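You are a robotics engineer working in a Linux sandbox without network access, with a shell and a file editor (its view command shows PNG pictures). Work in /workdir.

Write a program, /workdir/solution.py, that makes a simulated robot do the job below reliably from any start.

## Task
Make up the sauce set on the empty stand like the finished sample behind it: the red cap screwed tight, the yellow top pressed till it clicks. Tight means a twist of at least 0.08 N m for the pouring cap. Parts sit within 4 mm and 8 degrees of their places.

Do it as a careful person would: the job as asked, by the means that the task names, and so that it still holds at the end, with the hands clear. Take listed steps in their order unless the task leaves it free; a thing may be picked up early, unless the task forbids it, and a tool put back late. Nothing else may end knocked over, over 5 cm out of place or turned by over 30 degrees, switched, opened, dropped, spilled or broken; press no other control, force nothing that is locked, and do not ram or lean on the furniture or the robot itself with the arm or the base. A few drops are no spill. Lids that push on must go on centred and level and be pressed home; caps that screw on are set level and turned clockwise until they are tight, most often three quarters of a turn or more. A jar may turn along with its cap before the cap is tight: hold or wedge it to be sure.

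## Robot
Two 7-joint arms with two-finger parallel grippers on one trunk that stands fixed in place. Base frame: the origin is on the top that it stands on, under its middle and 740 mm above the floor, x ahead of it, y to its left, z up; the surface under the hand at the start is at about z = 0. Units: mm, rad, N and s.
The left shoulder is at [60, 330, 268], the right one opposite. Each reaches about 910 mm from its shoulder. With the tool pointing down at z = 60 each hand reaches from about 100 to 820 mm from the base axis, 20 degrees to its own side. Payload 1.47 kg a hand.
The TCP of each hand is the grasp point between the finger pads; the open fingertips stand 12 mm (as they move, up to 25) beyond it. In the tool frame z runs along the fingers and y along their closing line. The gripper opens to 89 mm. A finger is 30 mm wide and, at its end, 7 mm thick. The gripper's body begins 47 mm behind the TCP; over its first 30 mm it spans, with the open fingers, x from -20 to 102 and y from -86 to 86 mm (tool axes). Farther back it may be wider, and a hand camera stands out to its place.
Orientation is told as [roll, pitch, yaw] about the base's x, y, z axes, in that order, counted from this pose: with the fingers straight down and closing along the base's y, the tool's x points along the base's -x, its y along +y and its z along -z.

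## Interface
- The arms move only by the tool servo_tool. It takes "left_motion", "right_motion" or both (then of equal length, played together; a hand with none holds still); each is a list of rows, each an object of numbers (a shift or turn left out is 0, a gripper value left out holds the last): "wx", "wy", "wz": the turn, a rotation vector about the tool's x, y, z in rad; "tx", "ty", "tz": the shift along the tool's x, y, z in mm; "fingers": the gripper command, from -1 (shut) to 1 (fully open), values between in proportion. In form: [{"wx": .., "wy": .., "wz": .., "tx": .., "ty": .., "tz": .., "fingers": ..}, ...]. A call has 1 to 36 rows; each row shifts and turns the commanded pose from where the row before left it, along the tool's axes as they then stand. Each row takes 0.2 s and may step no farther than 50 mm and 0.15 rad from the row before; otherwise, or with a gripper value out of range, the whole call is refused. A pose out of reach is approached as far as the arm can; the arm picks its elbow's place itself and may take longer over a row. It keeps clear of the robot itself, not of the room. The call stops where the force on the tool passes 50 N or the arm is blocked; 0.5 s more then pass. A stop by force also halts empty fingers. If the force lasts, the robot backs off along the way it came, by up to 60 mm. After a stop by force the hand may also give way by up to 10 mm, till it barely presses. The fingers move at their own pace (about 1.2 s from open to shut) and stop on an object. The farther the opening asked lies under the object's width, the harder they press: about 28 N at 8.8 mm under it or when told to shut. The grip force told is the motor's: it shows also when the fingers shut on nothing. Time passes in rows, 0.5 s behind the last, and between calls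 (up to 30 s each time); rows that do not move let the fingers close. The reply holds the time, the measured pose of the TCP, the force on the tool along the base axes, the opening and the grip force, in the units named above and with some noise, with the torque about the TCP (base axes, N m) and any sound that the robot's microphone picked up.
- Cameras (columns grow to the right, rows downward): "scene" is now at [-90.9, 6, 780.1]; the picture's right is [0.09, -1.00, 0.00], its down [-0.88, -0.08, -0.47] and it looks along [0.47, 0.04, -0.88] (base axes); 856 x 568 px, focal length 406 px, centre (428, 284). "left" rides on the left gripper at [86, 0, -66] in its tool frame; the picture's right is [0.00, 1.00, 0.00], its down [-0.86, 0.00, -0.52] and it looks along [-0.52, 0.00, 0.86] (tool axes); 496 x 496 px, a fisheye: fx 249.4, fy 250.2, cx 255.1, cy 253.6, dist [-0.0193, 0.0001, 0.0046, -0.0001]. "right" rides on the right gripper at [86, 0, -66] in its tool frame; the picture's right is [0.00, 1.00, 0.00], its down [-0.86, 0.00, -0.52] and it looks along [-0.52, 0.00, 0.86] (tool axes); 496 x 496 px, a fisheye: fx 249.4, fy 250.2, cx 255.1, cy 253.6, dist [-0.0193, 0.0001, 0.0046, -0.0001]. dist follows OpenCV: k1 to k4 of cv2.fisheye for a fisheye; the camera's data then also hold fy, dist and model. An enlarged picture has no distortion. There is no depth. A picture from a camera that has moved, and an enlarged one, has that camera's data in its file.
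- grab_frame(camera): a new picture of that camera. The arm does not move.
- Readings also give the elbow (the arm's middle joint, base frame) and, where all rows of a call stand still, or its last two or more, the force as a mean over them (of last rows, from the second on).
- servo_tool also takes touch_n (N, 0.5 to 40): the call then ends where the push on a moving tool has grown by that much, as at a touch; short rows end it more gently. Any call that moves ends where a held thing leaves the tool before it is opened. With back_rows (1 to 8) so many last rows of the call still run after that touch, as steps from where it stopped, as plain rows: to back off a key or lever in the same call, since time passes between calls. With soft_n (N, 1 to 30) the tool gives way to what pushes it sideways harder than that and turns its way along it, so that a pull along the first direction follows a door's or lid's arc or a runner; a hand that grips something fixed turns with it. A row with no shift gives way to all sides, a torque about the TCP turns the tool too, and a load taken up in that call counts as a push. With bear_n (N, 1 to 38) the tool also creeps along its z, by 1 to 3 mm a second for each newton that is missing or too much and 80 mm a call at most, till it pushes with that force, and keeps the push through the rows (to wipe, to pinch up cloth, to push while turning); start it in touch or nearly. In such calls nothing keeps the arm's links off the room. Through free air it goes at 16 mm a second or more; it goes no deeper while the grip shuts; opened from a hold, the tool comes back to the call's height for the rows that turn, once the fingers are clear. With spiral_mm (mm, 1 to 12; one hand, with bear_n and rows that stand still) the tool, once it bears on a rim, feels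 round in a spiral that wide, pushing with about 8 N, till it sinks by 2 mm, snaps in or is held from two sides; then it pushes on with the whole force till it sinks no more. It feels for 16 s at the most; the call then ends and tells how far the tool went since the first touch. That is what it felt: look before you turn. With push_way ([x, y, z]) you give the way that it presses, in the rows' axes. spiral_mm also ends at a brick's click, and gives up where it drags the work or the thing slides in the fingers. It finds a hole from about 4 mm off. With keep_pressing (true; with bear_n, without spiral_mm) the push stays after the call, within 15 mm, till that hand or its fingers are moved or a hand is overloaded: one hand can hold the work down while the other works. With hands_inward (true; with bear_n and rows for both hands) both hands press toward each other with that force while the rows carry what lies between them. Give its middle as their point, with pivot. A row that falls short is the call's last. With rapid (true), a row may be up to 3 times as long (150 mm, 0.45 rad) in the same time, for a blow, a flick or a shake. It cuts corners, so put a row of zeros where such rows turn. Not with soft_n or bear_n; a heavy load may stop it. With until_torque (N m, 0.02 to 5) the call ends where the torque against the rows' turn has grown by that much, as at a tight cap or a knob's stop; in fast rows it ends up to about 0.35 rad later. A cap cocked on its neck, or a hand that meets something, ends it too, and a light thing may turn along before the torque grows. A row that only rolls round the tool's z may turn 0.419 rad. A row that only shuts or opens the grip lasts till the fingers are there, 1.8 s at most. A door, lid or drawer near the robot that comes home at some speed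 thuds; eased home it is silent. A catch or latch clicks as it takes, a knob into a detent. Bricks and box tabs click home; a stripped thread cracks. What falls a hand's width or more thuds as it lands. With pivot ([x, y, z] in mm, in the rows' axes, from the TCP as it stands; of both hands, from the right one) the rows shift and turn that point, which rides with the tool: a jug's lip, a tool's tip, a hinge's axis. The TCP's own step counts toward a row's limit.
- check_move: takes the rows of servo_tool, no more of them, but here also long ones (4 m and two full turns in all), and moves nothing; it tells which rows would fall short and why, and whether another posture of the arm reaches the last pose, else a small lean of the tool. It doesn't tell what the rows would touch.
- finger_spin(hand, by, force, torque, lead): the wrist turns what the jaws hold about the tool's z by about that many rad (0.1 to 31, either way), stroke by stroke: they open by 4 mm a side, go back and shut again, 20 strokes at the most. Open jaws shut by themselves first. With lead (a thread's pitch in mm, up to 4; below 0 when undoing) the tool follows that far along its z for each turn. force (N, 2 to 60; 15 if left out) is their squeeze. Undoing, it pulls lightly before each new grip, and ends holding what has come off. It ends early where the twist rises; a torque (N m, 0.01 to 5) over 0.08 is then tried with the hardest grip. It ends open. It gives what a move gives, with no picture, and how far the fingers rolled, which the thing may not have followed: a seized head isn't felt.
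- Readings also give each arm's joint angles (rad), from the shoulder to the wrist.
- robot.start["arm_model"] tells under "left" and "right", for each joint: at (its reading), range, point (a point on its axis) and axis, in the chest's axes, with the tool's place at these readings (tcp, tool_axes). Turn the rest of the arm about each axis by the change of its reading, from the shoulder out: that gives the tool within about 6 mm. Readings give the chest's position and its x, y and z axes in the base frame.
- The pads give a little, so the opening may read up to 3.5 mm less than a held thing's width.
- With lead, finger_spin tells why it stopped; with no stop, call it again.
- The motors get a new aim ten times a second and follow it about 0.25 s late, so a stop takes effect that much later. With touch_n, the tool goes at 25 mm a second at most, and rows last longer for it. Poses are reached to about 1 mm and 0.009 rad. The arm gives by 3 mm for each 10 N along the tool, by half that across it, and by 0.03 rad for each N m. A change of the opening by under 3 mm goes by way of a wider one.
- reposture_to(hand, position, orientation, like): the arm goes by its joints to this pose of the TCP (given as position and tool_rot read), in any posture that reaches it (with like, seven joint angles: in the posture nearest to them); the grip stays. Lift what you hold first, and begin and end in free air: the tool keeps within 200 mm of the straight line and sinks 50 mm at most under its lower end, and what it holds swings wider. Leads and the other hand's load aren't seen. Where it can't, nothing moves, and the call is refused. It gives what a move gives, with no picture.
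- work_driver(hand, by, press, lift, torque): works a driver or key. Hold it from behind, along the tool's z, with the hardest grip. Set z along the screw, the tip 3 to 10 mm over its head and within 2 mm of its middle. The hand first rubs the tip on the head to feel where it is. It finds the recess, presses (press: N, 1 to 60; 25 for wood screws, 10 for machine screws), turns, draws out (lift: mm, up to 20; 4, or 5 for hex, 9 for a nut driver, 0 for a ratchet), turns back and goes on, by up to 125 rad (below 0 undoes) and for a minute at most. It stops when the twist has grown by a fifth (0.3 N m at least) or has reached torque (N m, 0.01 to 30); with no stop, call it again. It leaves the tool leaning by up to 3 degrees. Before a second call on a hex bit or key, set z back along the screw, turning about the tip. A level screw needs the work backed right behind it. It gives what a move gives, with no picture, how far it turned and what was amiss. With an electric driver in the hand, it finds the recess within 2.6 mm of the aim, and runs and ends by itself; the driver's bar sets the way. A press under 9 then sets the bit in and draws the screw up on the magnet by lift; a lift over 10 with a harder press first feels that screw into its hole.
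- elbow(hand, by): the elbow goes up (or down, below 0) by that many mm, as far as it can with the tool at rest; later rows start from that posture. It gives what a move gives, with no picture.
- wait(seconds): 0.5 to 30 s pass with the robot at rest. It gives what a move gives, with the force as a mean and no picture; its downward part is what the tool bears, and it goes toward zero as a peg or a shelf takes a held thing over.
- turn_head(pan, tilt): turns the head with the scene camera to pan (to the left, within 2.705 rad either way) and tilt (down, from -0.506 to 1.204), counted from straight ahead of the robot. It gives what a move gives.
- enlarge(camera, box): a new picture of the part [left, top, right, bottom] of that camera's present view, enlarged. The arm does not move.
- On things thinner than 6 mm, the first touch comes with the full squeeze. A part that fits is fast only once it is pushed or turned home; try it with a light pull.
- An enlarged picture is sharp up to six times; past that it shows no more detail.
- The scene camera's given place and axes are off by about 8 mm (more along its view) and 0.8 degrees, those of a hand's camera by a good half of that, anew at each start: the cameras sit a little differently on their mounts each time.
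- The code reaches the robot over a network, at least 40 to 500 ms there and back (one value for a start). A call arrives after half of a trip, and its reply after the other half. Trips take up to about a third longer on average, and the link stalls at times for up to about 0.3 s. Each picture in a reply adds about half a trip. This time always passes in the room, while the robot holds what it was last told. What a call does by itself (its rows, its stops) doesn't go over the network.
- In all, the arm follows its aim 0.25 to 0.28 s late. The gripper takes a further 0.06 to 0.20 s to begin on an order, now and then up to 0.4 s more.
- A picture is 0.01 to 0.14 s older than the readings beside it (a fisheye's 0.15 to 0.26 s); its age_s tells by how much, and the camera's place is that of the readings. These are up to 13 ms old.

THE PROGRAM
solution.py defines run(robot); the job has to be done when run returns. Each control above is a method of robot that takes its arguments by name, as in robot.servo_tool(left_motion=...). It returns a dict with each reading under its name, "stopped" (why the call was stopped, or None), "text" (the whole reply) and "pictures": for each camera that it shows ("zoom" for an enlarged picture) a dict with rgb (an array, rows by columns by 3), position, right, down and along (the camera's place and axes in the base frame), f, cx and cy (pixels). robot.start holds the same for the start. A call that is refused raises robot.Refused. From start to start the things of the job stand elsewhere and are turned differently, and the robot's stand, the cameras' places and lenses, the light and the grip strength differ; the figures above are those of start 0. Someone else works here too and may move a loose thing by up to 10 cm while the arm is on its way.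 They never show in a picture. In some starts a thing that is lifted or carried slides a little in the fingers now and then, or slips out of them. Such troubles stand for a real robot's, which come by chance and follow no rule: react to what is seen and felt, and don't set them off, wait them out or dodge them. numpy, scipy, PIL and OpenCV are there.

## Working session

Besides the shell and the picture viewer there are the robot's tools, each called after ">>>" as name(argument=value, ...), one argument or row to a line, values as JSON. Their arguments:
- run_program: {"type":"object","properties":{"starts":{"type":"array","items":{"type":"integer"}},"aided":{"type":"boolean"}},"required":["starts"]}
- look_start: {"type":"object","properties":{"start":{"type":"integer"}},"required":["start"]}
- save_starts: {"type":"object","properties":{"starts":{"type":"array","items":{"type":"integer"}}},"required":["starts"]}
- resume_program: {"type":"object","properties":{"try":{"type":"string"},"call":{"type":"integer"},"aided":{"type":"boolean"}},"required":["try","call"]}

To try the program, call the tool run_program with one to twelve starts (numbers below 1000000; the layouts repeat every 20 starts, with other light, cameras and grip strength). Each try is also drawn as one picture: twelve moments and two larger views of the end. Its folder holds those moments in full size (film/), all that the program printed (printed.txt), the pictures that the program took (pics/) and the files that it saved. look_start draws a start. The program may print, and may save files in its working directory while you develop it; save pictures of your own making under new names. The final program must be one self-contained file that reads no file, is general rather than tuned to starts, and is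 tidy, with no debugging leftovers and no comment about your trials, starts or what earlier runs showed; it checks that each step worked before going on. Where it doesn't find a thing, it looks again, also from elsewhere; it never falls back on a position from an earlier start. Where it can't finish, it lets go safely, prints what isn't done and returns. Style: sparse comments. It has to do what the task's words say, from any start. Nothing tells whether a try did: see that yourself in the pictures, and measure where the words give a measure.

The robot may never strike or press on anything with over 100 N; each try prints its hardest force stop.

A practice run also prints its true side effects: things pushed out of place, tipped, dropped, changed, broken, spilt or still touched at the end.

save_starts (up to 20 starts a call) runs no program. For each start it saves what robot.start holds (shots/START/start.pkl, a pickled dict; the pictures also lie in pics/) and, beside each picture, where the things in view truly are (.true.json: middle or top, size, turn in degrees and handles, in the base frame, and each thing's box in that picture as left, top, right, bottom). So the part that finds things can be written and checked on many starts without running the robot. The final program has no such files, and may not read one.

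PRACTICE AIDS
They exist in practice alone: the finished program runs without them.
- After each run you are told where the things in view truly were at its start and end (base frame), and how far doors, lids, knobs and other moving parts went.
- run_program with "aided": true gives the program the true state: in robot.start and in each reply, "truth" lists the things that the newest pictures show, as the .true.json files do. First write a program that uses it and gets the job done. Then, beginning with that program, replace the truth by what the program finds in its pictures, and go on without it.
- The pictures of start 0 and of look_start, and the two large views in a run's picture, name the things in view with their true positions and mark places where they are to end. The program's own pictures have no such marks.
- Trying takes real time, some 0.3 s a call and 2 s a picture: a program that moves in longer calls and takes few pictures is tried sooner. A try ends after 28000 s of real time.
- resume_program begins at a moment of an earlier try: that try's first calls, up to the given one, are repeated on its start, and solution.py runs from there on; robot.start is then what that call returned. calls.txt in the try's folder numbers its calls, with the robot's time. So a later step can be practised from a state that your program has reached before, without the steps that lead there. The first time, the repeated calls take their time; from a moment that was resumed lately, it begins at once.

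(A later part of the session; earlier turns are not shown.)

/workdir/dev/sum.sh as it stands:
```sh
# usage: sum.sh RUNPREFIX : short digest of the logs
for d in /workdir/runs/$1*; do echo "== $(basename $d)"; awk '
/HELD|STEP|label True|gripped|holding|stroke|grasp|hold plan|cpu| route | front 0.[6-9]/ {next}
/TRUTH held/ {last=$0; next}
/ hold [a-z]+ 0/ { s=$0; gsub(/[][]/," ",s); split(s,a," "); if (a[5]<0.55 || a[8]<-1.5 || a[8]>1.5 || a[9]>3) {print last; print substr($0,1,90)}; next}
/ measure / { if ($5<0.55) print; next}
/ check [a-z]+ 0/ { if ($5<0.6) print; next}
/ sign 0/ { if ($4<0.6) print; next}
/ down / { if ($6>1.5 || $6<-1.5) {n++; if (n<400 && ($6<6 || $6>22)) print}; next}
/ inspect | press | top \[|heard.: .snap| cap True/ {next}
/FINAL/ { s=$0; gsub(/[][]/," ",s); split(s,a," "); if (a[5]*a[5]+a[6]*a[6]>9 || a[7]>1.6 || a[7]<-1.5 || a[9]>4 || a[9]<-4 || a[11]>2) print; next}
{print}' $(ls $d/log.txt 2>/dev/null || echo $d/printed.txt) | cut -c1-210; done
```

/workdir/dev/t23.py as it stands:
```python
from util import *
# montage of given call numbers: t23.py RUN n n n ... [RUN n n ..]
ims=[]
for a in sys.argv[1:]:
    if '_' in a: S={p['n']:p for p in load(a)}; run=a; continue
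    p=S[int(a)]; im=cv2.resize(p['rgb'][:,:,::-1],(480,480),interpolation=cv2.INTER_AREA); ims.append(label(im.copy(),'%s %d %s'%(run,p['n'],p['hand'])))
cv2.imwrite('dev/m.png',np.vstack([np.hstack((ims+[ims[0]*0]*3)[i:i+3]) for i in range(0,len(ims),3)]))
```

>>> run_program(
  starts=[100,101,102,103,104,105,106,107,108,109,110,111],
  aided=true,
)

```text
start 100: the program ran to its end; ended at 665 s after 428 calls; force stops 0; side effects: none; picture: runs/032_start100/film.png
truly, at the start (base frame, mm): sauce stand middle [340.0, 87.0, 15.0], turned -84.0 degrees; sauce bottle middle [260.0, -216.0, 44.0], turned 34.0 degrees; spice tin middle [353.0, 323.0, 31.0], turned 80.0 degrees; mustard pot middle [434.0, -171.0, 23.0], turned -32.0 degrees; toothpick pot middle [469.0, 266.0, 33.0], turned -18.0 degrees; table number sign middle [261.0, 344.0, 66.0], turned -68.0 degrees; mustard pot lid middle [476.0, 98.0, 14.0], turned -76.0 degrees; pouring cap middle [213.0, 164.0, 17.0], turned -40.0 degrees; shaker top middle [178.0, -215.0, 7.0], turned 169.0 degrees; sample mustard pot lid middle [564.0, 30.0, 63.0], turned -90.0 degrees; sample shaker top middle [564.0, 94.0, 69.0], turned 0.0 degrees; sample toothpick pot middle [564.0, -30.0, 43.0], turned -90.0 degrees; sample pouring cap middle [564.0, 162.0, 101.0], turned -90.0 degrees; sample table number sign middle [614.0, 70.0, 68.0], turned -90.0 degrees; sample mustard pot middle [564.0, 30.0, 33.0], turned -90.0 degrees; sign holder middle [261.0, 344.0, 12.0], turned -68.0 degrees
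truly, at the end (base frame, mm): sauce stand middle [341.0, 88.0, 15.0], turned -84.0 degrees; sauce bottle middle [316.0, 178.0, 54.0], turned 104.0 degrees; spice tin middle [323.0, 110.0, 41.0], turned 6.0 degrees; mustard pot middle [329.0, 46.0, 33.0], turned -57.0 degrees; toothpick pot middle [336.0, -13.0, 43.0], turned -12.0 degrees; table number sign middle [375.0, 91.0, 68.0], turned 96.0 degrees; mustard pot lid middle [330.0, 46.0, 63.0], turned -163.0 degrees; pouring cap middle [316.0, 178.0, 101.0], turned 41.0 degrees; shaker top middle [323.0, 110.0, 69.0], turned 55.0 degrees; sign holder middle [263.0, 344.0, 12.0], turned -68.0 degrees; divider middle [90.0, -890.0, 36.0], turned -90.0 degrees; divider holder middle [90.0, -890.0, 11.0], turned -90.0 degrees
Trouble: the sauce bottle or a thing beside it has moved.
The sauce set is made up.

start 101: the program ran to its end; ended at 680 s after 397 calls; force stops 0; side effects: none; picture: runs/032_start101/film.png
truly, at the start (base frame, mm): sauce stand middle [289.0, 34.0, 15.0], turned -104.0 degrees; sauce bottle middle [408.0, -193.0, 44.0], turned -84.0 degrees; spice tin middle [430.0, 351.0, 31.0], turned 158.0 degrees; mustard pot middle [196.0, -164.0, 23.0], turned 95.0 degrees; toothpick pot middle [457.0, 149.0, 33.0], turned -32.0 degrees; table number sign middle [271.0, 356.0, 66.0], turned -87.0 degrees; mustard pot lid middle [430.0, 27.0, 14.0], turned -66.0 degrees; pouring cap middle [279.0, 250.0, 17.0], turned -61.0 degrees; shaker top middle [292.0, -254.0, 7.0], turned 59.0 degrees; sign holder middle [271.0, 356.0, 12.0], turned -87.0 degrees; sample pouring cap middle [564.0, 112.0, 101.0], turned -90.0 degrees; sample mustard pot lid middle [564.0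, -20.0, 63.0], turned -90.0 degrees; sample toothpick pot middle [564.0, -80.0, 43.0], turned -90.0 degrees; sample shaker top middle [564.0, 44.0, 69.0], turned 0.0 degrees; sample mustard pot middle [564.0, -20.0, 33.0], turned -90.0 degrees; sample sauce bottle middle [564.0, 112.0, 54.0], turned -90.0 degrees
truly, at the end (base frame, mm): sauce stand middle [289.0, 34.0, 15.0], turned -104.0 degrees; sauce bottle middle [295.0, 127.0, 54.0], turned 51.0 degrees; spice tin middle [280.0, 61.0, 41.0], turned 166.0 degrees; mustard pot middle [263.0, 0.0, 33.0], turned 112.0 degrees; toothpick pot middle [250.0, -60.0, 43.0], turned -165.0 degrees; table number sign middle [322.0, 27.0, 68.0], turned 77.0 degrees; mustard pot lid middle [263.0, 0.0, 63.0], turned -64.0 degrees; pouring cap middle [295.0, 127.0, 101.0], turned 134.0 degrees; shaker top middle [280.0, 61.0, 69.0], turned 152.0 degrees; sign holder middle [271.0, 356.0, 12.0], turned -87.0 degrees
The sauce set is made up.

start 102: the program ran to its end; ended at 797 s after 466 calls; force stops 0; side effects: none; picture: runs/032_start102/film.png
truly, at the start (base frame, mm): sauce stand middle [295.0, -21.0, 15.0], turned -93.0 degrees; sauce bottle middle [202.0, -413.0, 44.0], turned 149.0 degrees; spice tin middle [422.0, 93.0, 31.0], turned -5.0 degrees; mustard pot middle [151.0, -128.0, 23.0], turned 119.0 degrees; toothpick pot middle [400.0, 14.0, 33.0], turned -11.0 degrees; table number sign middle [293.0, 282.0, 66.0], turned -93.0 degrees; mustard pot lid middle [329.0, -247.0, 14.0], turned -160.0 degrees; pouring cap middle [192.0, 195.0, 17.0], turned -161.0 degrees; shaker top middle [201.0, -257.0, 7.0], turned -92.0 degrees; sample pouring cap middle [564.0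, 62.0, 101.0], turned -90.0 degrees; sample shaker top middle [564.0, -6.0, 69.0], turned 0.0 degrees; sample sauce bottle middle [564.0, 62.0, 54.0], turned -90.0 degrees; sample spice tin middle [564.0, -6.0, 41.0], turned 0.0 degrees; sample mustard pot lid middle [564.0, -70.0, 63.0], turned -90.0 degrees; sample card middle [580.0, -280.0, 35.0], turned -90.0 degrees; sample toothpick pot middle [564.0, -130.0, 43.0], turned -90.0 degrees
truly, at the end (base frame, mm): sauce stand middle [296.0, -21.0, 15.0], turned -93.0 degrees; sauce bottle middle [285.0, 71.0, 54.0], turned -95.0 degrees; spice tin middle [281.0, 4.0, 41.0], turned 177.0 degrees; mustard pot middle [277.0, -59.0, 33.0], turned -170.0 degrees; toothpick pot middle [273.0, -118.0, 43.0], turned 75.0 degrees; table number sign middle [330.0, -22.0, 68.0], turned -93.0 degrees; mustard pot lid middle [276.0, -58.0, 63.0], turned -28.0 degrees; pouring cap middle [285.0, 71.0, 101.0], turned 136.0 degrees; shaker top middle [281.0, 4.0, 69.0], turned -36.0 degrees; sign holder middle [293.0, 282.0, 12.0], turned -94.0 degrees
The sauce set is made up.

start 103: the program ran to its end; ended at 685 s after 422 calls; force stops 0; side effects: none; picture: runs/032_start103/film.png
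truly, at the start (base frame, mm): sauce stand middle [301.0, -46.0, 15.0], turned -90.0 degrees; sauce bottle middle [168.0, -244.0, 44.0], turned 84.0 degrees; spice tin middle [132.0, 66.0, 31.0], turned 23.0 degrees; mustard pot middle [456.0, -111.0, 23.0], turned -95.0 degrees; toothpick pot middle [385.0, 19.0, 33.0], turned -168.0 degrees; table number sign middle [271.0, 279.0, 66.0], turned -93.0 degrees; mustard pot lid middle [441.0, 189.0, 14.0], turned -161.0 degrees; pouring cap middle [312.0, 127.0, 17.0], turned -136.0 degrees; shaker top middle [420.0, -229.0, 7.0], turned -53.0 degrees; sample toothpick pot middle [564.0, -130.0, 43.0], turned -90.0 degrees; sample mustard pot lid middle [564.0, -70.0, 63.0], turned -90.0 degrees; sample pouring cap middle [564.0, 62.0, 101.0], turned -90.0 degrees; sample shaker top middle [564.0, -6.0, 69.0], turned 0.0 degrees; sample mustard pot middle [564.0, -70.0, 33.0], turned -90.0 degrees; sample card middle [580.0, -280.0, 35.0], turned -90.0 degrees; sample table number sign middle [614.0, -30.0, 68.0], turned -90.0 degrees
truly, at the end (base frame, mm): sauce stand middle [301.0, -47.0, 15.0], turned -90.0 degrees; sauce bottle middle [283.0, 45.0, 54.0], turned 144.0 degrees; spice tin middle [285.0, -22.0, 41.0], turned -1.0 degrees; mustard pot middle [285.0, -87.0, 33.0], turned -155.0 degrees; toothpick pot middle [286.0, -147.0, 43.0], turned -78.0 degrees; table number sign middle [334.0, -45.0, 68.0], turned -90.0 degrees; mustard pot lid middle [285.0, -86.0, 63.0], turned -146.0 degrees; pouring cap middle [283.0, 45.0, 101.0], turned 59.0 degrees; shaker top middle [285.0, -22.0, 69.0], turned 81.0 degrees; sign holder middle [271.0, 279.0, 12.0], turned -93.0 degrees
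The sauce set is made up.

start 104: the program ran to its end; ended at 688 s after 460 calls; force stops 0; side effects: none; picture: runs/032_start104/film.png
truly, at the start (base frame, mm): sauce stand middle [279.0, -58.0, 15.0], turned -87.0 degrees; sauce bottle middle [399.0, -140.0, 44.0], turned -52.0 degrees; spice tin middle [396.0, -20.0, 31.0], turned 126.0 degrees; mustard pot middle [217.0, -257.0, 23.0], turned 91.0 degrees; toothpick pot middle [396.0, 130.0, 33.0], turned 129.0 degrees; table number sign middle [228.0, 290.0, 66.0], turned -118.0 degrees; mustard pot lid middle [132.0, 30.0, 14.0], turned 101.0 degrees; pouring cap middle [376.0, 74.0, 17.0], turned -84.0 degrees; shaker top middle [311.0, -311.0, 7.0], turned 68.0 degrees; sample pouring cap middle [564.0, 62.0, 101.0], turned -90.0 degrees; sample shaker top middle [564.0, -6.0, 69.0], turned 0.0 degrees; sample sauce bottle middle [564.0, 62.0, 54.0], turned -90.0 degrees; sample spice tin middle [564.0, -6.0, 41.0], turned 0.0 degrees; sample mustard pot lid middle [564.0, -70.0, 63.0], turned -90.0 degrees; sample table number sign middle [614.0, -30.0, 68.0], turned -90.0 degrees; sample mustard pot middle [564.0, -70.0, 33.0], turned -90.0 degrees
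truly, at the end (base frame, mm): sauce stand middle [279.0, -58.0, 15.0], turned -87.0 degrees; sauce bottle middle [257.0, 33.0, 54.0], turned 39.0 degrees; spice tin middle [262.0, -34.0, 41.0], turned -179.0 degrees; mustard pot middle [265.0, -99.0, 33.0], turned -27.0 degrees; toothpick pot middle [268.0, -159.0, 43.0], turned 147.0 degrees; table number sign middle [312.0, -57.0, 68.0], turned 92.0 degrees; mustard pot lid middle [265.0, -99.0, 63.0], turned 163.0 degrees; pouring cap middle [257.0, 33.0, 101.0], turned -172.0 degrees; shaker top middle [262.0, -34.0, 69.0], turned 41.0 degrees; sign holder middle [228.0, 290.0, 12.0], turned -117.0 degrees
Trouble: the spice tin is not where it was.
The sauce set is made up.

start 105: the program ran to its end; ended at 683 s after 435 calls; force stops 0; side effects: none; picture: runs/032_start105/film.png
truly, at the start (base frame, mm): sauce stand middle [300.0, -70.0, 15.0], turned 171.0 degrees; sauce bottle middle [72.0, -208.0, 44.0], turned 79.0 degrees; spice tin middle [206.0, 297.0, 31.0], turned -126.0 degrees; mustard pot middle [343.0, -283.0, 23.0], turned 106.0 degrees; toothpick pot middle [394.0, 61.0, 33.0], turned -68.0 degrees; table number sign middle [290.0, 209.0, 66.0], turned -77.0 degrees; mustard pot lid middle [296.0, 86.0, 14.0], turned 59.0 degrees; pouring cap middle [90.0, 25.0, 17.0], turned -52.0 degrees; shaker top middle [321.0, -202.0, 7.0], turned -157.0 degrees; sample mustard pot lid middle [514.0, -70.0, 63.0], turned -90.0 degrees; sample pouring cap middle [514.0, 62.0, 101.0], turned -90.0 degrees; sample shaker top middle [514.0, -6.0, 69.0], turned 0.0 degrees; sample toothpick pot middle [514.0, -130.0, 43.0], turned -90.0 degrees; sample mustard pot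 middle [514.0, -70.0, 33.0], turned -90.0 degrees; sample table number sign middle [564.0, -30.0, 68.0], turned -90.0 degrees; sample spice tin middle [514.0, -6.0, 41.0], turned 0.0 degrees
truly, at the end (base frame, mm): sauce stand middle [299.0, -69.0, 15.0], turned 171.0 degrees; sauce bottle middle [392.0, -69.0, 54.0], turned -21.0 degrees; spice tin middle [326.0, -58.0, 41.0], turned 80.0 degrees; mustard pot middle [262.0, -48.0, 33.0], turned -8.0 degrees; toothpick pot middle [204.0, -37.0, 43.0], turned -108.0 degrees; table number sign middle [294.0, -102.0, 68.0], turned -10.0 degrees; mustard pot lid middle [262.0, -49.0, 63.0], turned 140.0 degrees; pouring cap middle [392.0, -69.0, 101.0], turned -91.0 degrees; shaker top middle [326.0, -58.0, 69.0], turned -48.0 degrees
Trouble: the yellow top is not where it was.
The sauce set is made up.

start 106: the program ran to its end; ended at 877 s after 465 calls; force stops 0; side effects: none; picture: runs/032_start106/film.png
truly, at the start (base frame, mm): sauce stand middle [283.0, -21.0, 15.0], turned -93.0 degrees; sauce bottle middle [442.0, -112.0, 44.0], turned 137.0 degrees; spice tin middle [187.0, 342.0, 31.0], turned -136.0 degrees; mustard pot middle [113.0, -212.0, 23.0], turned 65.0 degrees; toothpick pot middle [434.0, 27.0, 33.0], turned 49.0 degrees; table number sign middle [394.0, 194.0, 66.0], turned -114.0 degrees; mustard pot lid middle [136.0, -131.0, 14.0], turned 98.0 degrees; pouring cap middle [307.0, 209.0, 17.0], turned -84.0 degrees; shaker top middle [399.0, -404.0, 7.0], turned -158.0 degrees; sample pouring cap middle [564.0, 62.0, 101.0], turned -90.0 degrees; sign holder middle [394.0, 194.0, 12.0], turned -114.0 degrees; sample sauce bottle middle [564.0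, 62.0, 54.0], turned -90.0 degrees; sample shaker top middle [564.0, -6.0, 69.0], turned 0.0 degrees; sample spice tin middle [564.0, -6.0, 41.0], turned 0.0 degrees; sample toothpick pot middle [564.0, -130.0, 43.0], turned -90.0 degrees; sample mustard pot lid middle [564.0, -70.0, 63.0], turned -90.0 degrees
truly, at the end (base frame, mm): sauce stand middle [283.0, -21.0, 15.0], turned -93.0 degrees; sauce bottle middle [271.0, 72.0, 54.0], turned 74.0 degrees; spice tin middle [268.0, 2.0, 41.0], turned 178.0 degrees; mustard pot middle [266.0, -61.0, 33.0], turned -73.0 degrees; toothpick pot middle [262.0, -120.0, 43.0], turned -13.0 degrees; table number sign middle [318.0, -24.0, 68.0], turned 88.0 degrees; mustard pot lid middle [266.0, -62.0, 63.0], turned 125.0 degrees; pouring cap middle [271.0, 72.0, 101.0], turned -107.0 degrees; shaker top middle [268.0, 2.0, 69.0], turned -145.0 degrees
Trouble: stopped in row 9 (left hand): the held thing left the tool; the commanded pose is now the measured on
Trouble: the spice tin is not where it was.
The sauce set is made up.

start 107: the program ran to its end; ended at 713 s after 438 calls; force stops 0; side effects: none; picture: runs/032_start107/film.png
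truly, at the start (base frame, mm): sauce stand middle [311.0, -2.0, 15.0], turned -90.0 degrees; sauce bottle middle [74.0, -111.0, 44.0], turned 108.0 degrees; spice tin middle [344.0, 287.0, 31.0], turned 108.0 degrees; mustard pot middle [420.0, -73.0, 23.0], turned 55.0 degrees; toothpick pot middle [473.0, 187.0, 33.0], turned -64.0 degrees; table number sign middle [247.0, 233.0, 66.0], turned -86.0 degrees; mustard pot lid middle [366.0, 184.0, 14.0], turned 26.0 degrees; pouring cap middle [203.0, 107.0, 17.0], turned -71.0 degrees; shaker top middle [274.0, -271.0, 7.0], turned 80.0 degrees; sign holder middle [247.0, 233.0, 12.0], turned -86.0 degrees; sample mustard pot lid middle [564.0, -70.0, 63.0], turned -90.0 degrees; sample shaker top middle [564.0, -6.0, 69.0], turned 0.0 degrees; sample pouring cap middle [564.0, 62.0, 101.0], turned -90.0 degrees; sample toothpick pot middle [564.0, -130.0, 43.0], turned -90.0 degrees; sample mustard pot middle [564.0, -70.0, 33.0], turned -90.0 degrees; sample spice tin middle [564.0, -6.0, 41.0], turned 0.0 degrees
truly, at the end (base frame, mm): sauce stand middle [311.0, -2.0, 15.0], turned -90.0 degrees; sauce bottle middle [296.0, 89.0, 54.0], turned -150.0 degrees; spice tin middle [295.0, 21.0, 41.0], turned -1.0 degrees; mustard pot middle [296.0, -41.0, 33.0], turned 145.0 degrees; toothpick pot middle [295.0, -101.0, 43.0], turned -139.0 degrees; table number sign middle [345.0, -3.0, 68.0], turned -90.0 degrees; mustard pot lid middle [297.0, -41.0, 63.0], turned -75.0 degrees; pouring cap middle [296.0, 89.0, 101.0], turned 17.0 degrees; shaker top middle [295.0, 21.0, 69.0], turned 65.0 degrees
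Trouble: the mustard lid is not where it was.
The sauce set is made up.

start 108: the program ran to its end; ended at 806 s after 495 calls; force stops 0; side effects: none; picture: runs/032_start108/film.png
truly, at the start (base frame, mm): sauce stand middle [262.0, 43.0, 15.0], turned -86.0 degrees; sauce bottle middle [366.0, -95.0, 44.0], turned -98.0 degrees; spice tin middle [467.0, 249.0, 31.0], turned 18.0 degrees; mustard pot middle [153.0, 146.0, 23.0], turned -97.0 degrees; toothpick pot middle [409.0, 28.0, 33.0], turned 176.0 degrees; mustard pot lid middle [287.0, 304.0, 14.0], turned 101.0 degrees; pouring cap middle [205.0, 233.0, 17.0], turned 142.0 degrees; shaker top middle [191.0, -143.0, 7.0], turned -121.0 degrees; sample toothpick pot middle [514.0, -30.0, 43.0], turned -90.0 degrees; sample mustard pot lid middle [514.0, 30.0, 63.0], turned -90.0 degrees; sample shaker top middle [514.0, 94.0, 69.0], turned 0.0 degrees; sample mustard pot middle [514.0, 30.0, 33.0], turned -90.0 degrees; sample card middle [530.0, -180.0, 35.0], turned -90.0 degrees; sample table number sign middle [564.0, 70.0, 68.0], turned -90.0 degrees; sample spice tin middle [514.0, 94.0, 41.0], turned 0.0 degrees; sample pouring cap middle [514.0, 162.0, 101.0], turned -90.0 degrees
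truly, at the end (base frame, mm): sauce stand middle [262.0, 41.0, 15.0], turned -86.0 degrees; sauce bottle middle [240.0, 131.0, 54.0], turned 175.0 degrees; spice tin middle [245.0, 63.0, 41.0], turned -175.0 degrees; mustard pot middle [249.0, 0.0, 33.0], turned -152.0 degrees; toothpick pot middle [254.0, -59.0, 43.0], turned 106.0 degrees; table number sign middle [296.0, 43.0, 68.0], turned 93.0 degrees; mustard pot lid middle [249.0, 0.0, 63.0], turned 113.0 degrees; pouring cap middle [240.0, 131.0, 101.0], turned 85.0 degrees; shaker top middle [245.0, 63.0, 69.0], turned -115.0 degrees; sign holder middle [156.0, 404.0, 12.0], turned -53.0 degrees; divider middle [40.0, -890.0, 36.0], turned -90.0 degrees
Trouble: the mustard lid is not where it was.
Trouble: the left arm cannot take the table sign that way.
Trouble: the left arm cannot take the table sign that way.
Trouble: the left arm cannot take the table sign that way.
The sauce set is made up.

start 109: the program ran to its end; ended at 724 s after 399 calls; force stops 0; side effects: none; picture: runs/032_start109/film.png
truly, at the start (base frame, mm): sauce stand middle [298.0, -18.0, 15.0], turned -85.0 degrees; sauce bottle middle [472.0, -46.0, 44.0], turned 2.0 degrees; spice tin middle [263.0, 338.0, 31.0], turned -165.0 degrees; mustard pot middle [432.0, 59.0, 23.0], turned -8.0 degrees; toothpick pot middle [185.0, -400.0, 33.0], turned -111.0 degrees; table number sign middle [384.0, 262.0, 66.0], turned -92.0 degrees; mustard pot lid middle [430.0, 168.0, 14.0], turned 71.0 degrees; pouring cap middle [232.0, 168.0, 17.0], turned -118.0 degrees; shaker top middle [424.0, -137.0, 7.0], turned -157.0 degrees; sample pouring cap middle [564.0, 62.0, 101.0], turned -90.0 degrees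; sign holder middle [384.0, 262.0, 12.0], turned -92.0 degrees; sample sauce bottle middle [564.0, 62.0, 54.0], turned -90.0 degrees; sample shaker top middle [564.0, -6.0, 69.0], turned 0.0 degrees; sample toothpick pot middle [564.0, -130.0, 43.0], turned -90.0 degrees; sample mustard pot lid middle [564.0, -70.0, 63.0], turned -90.0 degrees; sample spice tin middle [564.0, -6.0, 41.0], turned 0.0 degrees
truly, at the end (base frame, mm): sauce stand middle [298.0, -17.0, 15.0], turned -85.0 degrees; sauce bottle middle [273.0, 74.0, 54.0], turned 82.0 degrees; spice tin middle [280.0, 6.0, 41.0], turned -175.0 degrees; mustard pot middle [286.0, -58.0, 33.0], turned -79.0 degrees; toothpick pot middle [292.0, -117.0, 43.0], turned -165.0 degrees; table number sign middle [331.0, -14.0, 68.0], turned -84.0 degrees; mustard pot lid middle [287.0, -58.0, 63.0], turned -104.0 degrees; pouring cap middle [273.0, 74.0, 101.0], turned 83.0 degrees; shaker top middle [280.0, 6.0, 69.0], turned -31.0 degrees
The sauce set is made up.

start 110: the program ran to its end; ended at 619 s after 413 calls; force stops 0; side effects: none; picture: runs/032_start110/film.png
truly, at the start (base frame, mm): sauce stand middle [318.0, 39.0, 15.0], turned -101.0 degrees; sauce bottle middle [168.0, 56.0, 44.0], turned 162.0 degrees; spice tin middle [407.0, 222.0, 31.0], turned 74.0 degrees; mustard pot middle [107.0, -211.0, 23.0], turned 79.0 degrees; toothpick pot middle [379.0, -210.0, 33.0], turned -79.0 degrees; table number sign middle [317.0, 308.0, 66.0], turned -124.0 degrees; mustard pot lid middle [175.0, 140.0, 14.0], turned 143.0 degrees; pouring cap middle [204.0, 209.0, 17.0], turned -71.0 degrees; shaker top middle [382.0, -272.0, 7.0], turned -11.0 degrees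; sample pouring cap middle [564.0, 112.0, 101.0], turned -90.0 degrees; sample sauce bottle middle [564.0, 112.0, 54.0], turned -90.0 degrees; sample shaker top middle [564.0, 44.0, 69.0], turned 0.0 degrees; sign holder middle [317.0, 308.0, 12.0], turned -124.0 degrees; sample spice tin middle [564.0, 44.0, 41.0], turned 0.0 degrees; sample card middle [580.0, -230.0, 35.0], turned -90.0 degrees; sample toothpick pot middle [564.0, -80.0, 43.0], turned -90.0 degrees
truly, at the end (base frame, mm): sauce stand middle [318.0, 39.0, 15.0], turned -101.0 degrees; sauce bottle middle [319.0, 132.0, 54.0], turned 165.0 degrees; spice tin middle [308.0, 65.0, 41.0], turned 169.0 degrees; mustard pot middle [295.0, 2.0, 33.0], turned -82.0 degrees; toothpick pot middle [282.0, -56.0, 43.0], turned -90.0 degrees; table number sign middle [352.0, 33.0, 68.0], turned 79.0 degrees; mustard pot lid middle [295.0, 2.0, 63.0], turned 147.0 degrees; pouring cap middle [319.0, 132.0, 101.0], turned -82.0 degrees; shaker top middle [308.0, 65.0, 69.0], turned -52.0 degrees; sign holder middle [317.0, 308.0, 12.0], turned -124.0 degrees
The sauce set is made up.

start 111: the program ran to its end; ended at 688 s after 409 calls; force stops 0; side effects: none; picture: runs/032_start111/film.png
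truly, at the start (base frame, mm): sauce stand middle [302.0, -30.0, 15.0], turned -91.0 degrees; sauce bottle middle [106.0, -75.0, 44.0], turned -164.0 degrees; spice tin middle [269.0, 216.0, 31.0], turned 174.0 degrees; mustard pot middle [112.0, -160.0, 23.0], turned -102.0 degrees; toothpick pot middle [387.0, -152.0, 33.0], turned 103.0 degrees; table number sign middle [388.0, 232.0, 66.0], turned -71.0 degrees; mustard pot lid middle [415.0, 86.0, 14.0], turned -32.0 degrees; pouring cap middle [169.0, 71.0, 17.0], turned 20.0 degrees; shaker top middle [208.0, -123.0, 7.0], turned -3.0 degrees; sample pouring cap middle [564.0, 62.0, 101.0], turned -90.0 degrees; sign holder middle [388.0, 232.0, 12.0], turned -71.0 degrees; sample sauce bottle middle [564.0, 62.0, 54.0], turned -90.0 degrees; sample shaker top middle [564.0, -6.0, 69.0], turned 0.0 degrees; sample spice tin middle [564.0, -6.0, 41.0], turned 0.0 degrees; sample mustard pot lid middle [564.0, -70.0, 63.0], turned -90.0 degrees; sample toothpick pot middle [564.0, -130.0, 43.0], turned -90.0 degrees
truly, at the end (base frame, mm): sauce stand middle [302.0, -30.0, 15.0], turned -91.0 degrees; sauce bottle middle [289.0, 61.0, 54.0], turned -76.0 degrees; spice tin middle [287.0, -6.0, 41.0], turned 179.0 degrees; mustard pot middle [285.0, -71.0, 33.0], turned 91.0 degrees; toothpick pot middle [284.0, -129.0, 43.0], turned -169.0 degrees; table number sign middle [337.0, -31.0, 68.0], turned -92.0 degrees; mustard pot lid middle [285.0, -71.0, 63.0], turned -154.0 degrees; pouring cap middle [289.0, 61.0, 101.0], turned 107.0 degrees; shaker top middle [287.0, -6.0, 69.0], turned -96.0 degrees
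The sauce set is made up.
```

```bash
cd /workdir; sh dev/sum.sh 032
```

```text
== 032_start100
 110.0 #58    TRUTH held tin err [-0.13 -0.28 -4.6 ] tilt 0 vs 0.32 yaw 5.0 vs 6.14
 110.0 #58 hold tin 0.61 [-0.58  1.02 -5.22] 0.32 [0.35 0.34 0.61 0.61 0.61 0.25 0.19 0.13
 121.9 #64 down tin True 4.3 [-0.9  0.2 -0.6] [0.38 0.61]
 144.6 #78    TRUTH sauce bottle [260.0, -216.0, 44.0] -> [267.0, -303.0, 44.0] yaw 39.0 tilt 0
 144.6 #79 >>> Trouble: the sauce bottle or a thing beside it has moved.
 283.1 #171    TRUTH held picks err [ 0.96 -1.07 -0.4 ] tilt 0 vs 0.18 yaw -12.0 vs 5.96
 283.1 #171 hold picks 0.78 [ 0.17 -0.98  1.57] 0.18 [0.77 0.76 0.76 0.78 0.44 0.43 0.32 0
 294.9 #178 down picks True 1.57 [-0.4  0.7  0. ] [ 0.3  -0.33]
 324.1 #203    TRUTH held lid err [-0.11  0.67  0.5 ] tilt 1 vs 0.31 yaw -163.0 vs -84.0
 324.1 #203 hold lid 0.6 [-0.3   0.56  1.64] 0.31 [0.6  0.58 0.57 0.57 0.11 0.45 0.49 0.49
 626.0 #402    TRUTH held sign err [ 1.08  0.42 -3.1 ] tilt 1 vs 0.22 yaw 96.0 vs 95.9
 626.0 #402 hold sign 0.86 [ 0.43  2.61 -3.73] 0.22 [0.85 0.85 0.85 0.83 0.86 0.71 0.64 0.
 664.7 #428 >>> The sauce set is made up.
== 032_start101
 650.4 #377 down sign True 1.52 [-0.5  0.8  1.4] [1.02 0.97]
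 679.8 #397 >>> The sauce set is made up.
== 032_start102
 656.3 #378 measure tin 0.47 [-0.75  0.16  0.  ] [ 0.  0. -0.]
 666.1 #384 down top True 5.52 [0.4 0.2 0.4] [0.46 0.47]
 668.8 #386 measure tin 0.45 [ 0.17 -0.27  0.  ] [ 0.  0. -0.]
 762.2 #445 down sign True 2.05 [0.  0.8 0.8] [0.09 0.4 ]
 797.1 #466 >>> The sauce set is made up.
== 032_start103
 651.0 #401 down sign True 1.75 [ 0.2  0.3 -0.2] [0.07 1.13]
 684.9 #422 >>> The sauce set is made up.
== 032_start104
  90.1 #43    TRUTH spice tin [396.0, -20.0, 31.0] -> [368.0, -74.0, 31.0] yaw 133.0 tilt 0
  90.1 #44 measure tin 0.14 [-7.56  7.49  0.  ] [0. 0. 0.]
  90.1 #44 >>> Trouble: the spice tin is not where it was.
 688.0 #460 >>> The sauce set is made up.
== 032_start105
 440.5 #277    TRUTH pouring cap [394.0, -69.0, 106.0] -> [391.0, -69.0, 105.0] yaw 58.0 tilt 0
 534.7 #331 measure top 0.03 [4.09 6.93 0.  ] [0. 0. 0.]
 534.7 #331 >>> Trouble: the yellow top is not where it was.
 651.5 #413 down sign True 2.65 [-0.3  0.2  0.8] [-0.04  0.2 ]
 652.7 #414    TRUTH table number sign [295.0, -103.0, 68.0] -> [293.0, -106.0, 68.0] yaw -10.0 tilt 3
 654.9 #415    TRUTH table number sign [293.0, -106.0, 68.0] -> [294.0, -102.0, 68.0] yaw -10.0 tilt 0
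 683.2 #435 >>> The sauce set is made up.
== 032_start106
 123.0 #53    REPLY servo_tool {'stopped': 'stopped in row 9 (left hand): the held thing left the tool; the commanded pose is now the measured one'}
 123.0 #53 >>> Trouble: stopped in row 9 (left hand): the held thing left the tool; the commanded pose is now the measured one.
 153.0 #72 hunt tin 180 3 0.81 (array([228.13, 316.88,  30.96]), 0.43131496816634385)
 187.3 #88 hunt tin 15 3 0.75 (array([228.19, 316.74,  30.66]), 0.5006006796039157)
 212.3 #98    TRUTH spice tin [227.0, 317.0, 31.0] -> [166.0, 258.0, 31.0] yaw -146.0 tilt 0
 212.3 #99 measure tin 0.04 [-6.26  7.49  0.  ] [ 0.  0. -0.]
 212.3 #99 >>> Trouble: the spice tin is not where it was.
 433.3 #224    TRUTH held picks err [-0.59 -0.35 -4.08] tilt 0 vs 0.06 yaw -14.0 vs -62.8
 433.3 #224 hold picks 0.75 [ 0.39  0.04 -3.33] 0.06 [0.64 0.6  0.75 0.75 0.75 0.38 0.39 0
 478.3 #253    TRUTH held lid err [-0.09 -0.41 -0.5 ] tilt 0 vs 0.11 yaw 125.0 vs 27.65
 478.3 #253 hold lid 0.54 [ 0.    0.1  -0.05] 0.11 [0.54 0.52 0.52 0.52 0.04 0.35 0.44 0.4
 876.5 #465 >>> The sauce set is made up.
== 032_start107
 322.5 #190    TRUTH mustard pot lid [366.0, 184.0, 14.0] -> [425.0, 157.0, 14.0] yaw 15.0 tilt 0
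 322.5 #191 measure lid 0.02 [  0.02 -10.15   0.  ] [0. 0. 0.]
 322.5 #191 >>> Trouble: the mustard lid is not where it was.
 713.2 #438 >>> The sauce set is made up.
== 032_start108
 244.8 #132 down pot True 1.69 [ 0.   0.1 -1. ] [ 0.05 -0.91]
 341.5 #197    TRUTH mustard pot lid [287.0, 304.0, 14.0] -> [374.0, 340.0, 14.0] yaw 109.0 tilt 0
 341.5 #198 measure lid 0.03 [-5.19  9.19  0.  ] [0. 0. 0.]
 341.5 #198 >>> Trouble: the mustard lid is not where it was.
 628.6 #378 measure tin 0.44 [-0.71 -0.3   0.  ] [0. 0. 0.]
 640.3 #387 measure tin 0.52 [ 0.03 -0.47  0.  ] [ 0.  0. -0.]
 697.0 #424    REPLY check_move {'left hand would fall short': "row 2 (row 2: the arm would meet the robot's body; short by 16.0 mm and 0.0 rad; another posture of the arm reaches the last pose)"}
 697.0 #424 >>> Trouble: the left arm cannot take the table sign that way.
 707.9 #431    REPLY check_move {'left hand would fall short': "row 2 (row 2: the arm would meet the robot's body; short by 17.0 mm and 0.0 rad; another posture of the arm reaches the last pose)"}
 707.9 #431 >>> Trouble: the left arm cannot take the table sign that way.
 718.9 #438    REPLY check_move {'left hand would fall short': "row 1, 2, 3 (row 1: the arm would meet the robot's body; short by 4.0 mm and 0.0 rad; another posture of the arm reaches the last pose)"}
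 718.9 #438 >>> Trouble: the left arm cannot take the table sign that way.
 776.3 #475 down sign True 1.9 [0.5 0.4 0.4] [ 0.08 -1.19]
 806.3 #495 >>> The sauce set is made up.
== 032_start109
 313.0 #163 down picks True 1.57 [ 0.1 -0.2  0.6] [ 0.17 -0.54]
 603.3 #327 measure tin 0.54 [-0.39  0.29  0.  ] [ 0.  0. -0.]
 724.1 #399 >>> The sauce set is made up.
== 032_start110
 593.4 #393 down sign True 1.81 [-0.3 -0.3 -0.4] [1.11 0.91]
 619.1 #413 >>> The sauce set is made up.
== 032_start111
 655.1 #388 down sign True 1.59 [-0.7 -0.1  0.7] [ 0.87 -0.3 ]
 688.3 #409 >>> The sauce set is made up.
```

```bash
cd /workdir; export OMP_NUM_THREADS=1 OPENBLAS_NUM_THREADS=1; grep -v HELD runs/032_start105/log.txt | awk '$1>515 && $1<575' | cut -c1-150; grep -l crack runs/*/log.txt runs/*/printed.txt; python3 dev/t23.py 032_start105 329 331 338 2>&1 | tail -3; ls runs/032_start104/film | tail -4
```

```text
 521.0 #322 STEP top 521.0
 521.0 #322 grasp top 1.83 37 ('right', -90.0, 0.0)
 529.8 #329 measure top 0.73 [0.12 0.11 0.  ] [0. 0. 0.]
 534.7 #330    TRUTH shaker top [321.0, -202.0, 7.0] -> [303.0, -289.0, 7.0] yaw -143.0 tilt 0
 534.7 #331 measure top 0.03 [4.09 6.93 0.  ] [0. 0. 0.]
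 534.7 #331 >>> Trouble: the yellow top is not where it was.
 545.0 #338 STEP top 545.0
 545.0 #338 grasp top 2.78 37 ('right', -105.00000000000003, 1.4901161193847656e-08)
 553.8 #345 measure top 0.76 [ 0.01 -0.07  0.  ] [0. 0. 0.]
 558.6 #347 measure top 0.76 [-0.48  1.06  0.  ] [0. 0. 0.]
 562.1 #350 measure top 0.71 [-0.13 -0.48  0.  ] [0. 0. 0.]
 563.8 #351 gripped top 37.0 27.7
 563.8 #352 measure top 0.68 [ 0.65 -0.26  0.  ] [0. 0. 0.]
 566.0 #353 route [ 24.  24.  24.  24.  24.  24.  29.  54.  76. 101. 123. 123. 123.  98.]
 570.5 #356    TRUTH held top err [ 1.08 -0.46  0.1 ] tilt 0 vs 0.26 yaw -48.0 vs 95.68
 570.5 #357    TRUTH held top err [ 1.08 -0.46  0.1 ] tilt 0 vs 0.26 yaw -48.0 vs 95.68
 570.5 #357 hold top 0.58 [ 1.23 -0.97 -0.07] 0.26 [0.58 0.56 0.55 0.55 0.4  0.25 0.46 0.46 0.46 0.46 0.46 0.46]
 572.8 #359    TRUTH held top err [-0.45  0.42  0.47] tilt 0 vs 0.21 yaw -47.0 vs 96.08
 572.8 #359 hold top 0.57 [-0.29  0.45  0.36] 0.21 [0.57 0.57 0.54 0.54 0.25 0.47 0.49 0.47 0.45 0.45 0.44 0.31]
 572.8 #359 measure stand 0.66 [-1.54 -0.86  0.  ] [ 0.  0. -0.]
 572.8 #359 measure tin 0.59 [0.08 0.1  0.  ] [0. 0. 0.]
    p=S[int(a)]; im=cv2.resize(p['rgb'][:,:,::-1],(480,480),interpolation=cv2.INTER_AREA); ims.append(label(im.copy(),'%s %d %s'%(run,p['n'],p['hand'])))
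      ~^^^^^^^^
KeyError: 338
08_353s.png
09_439s.png
10_607s.png
11_688s.png
```

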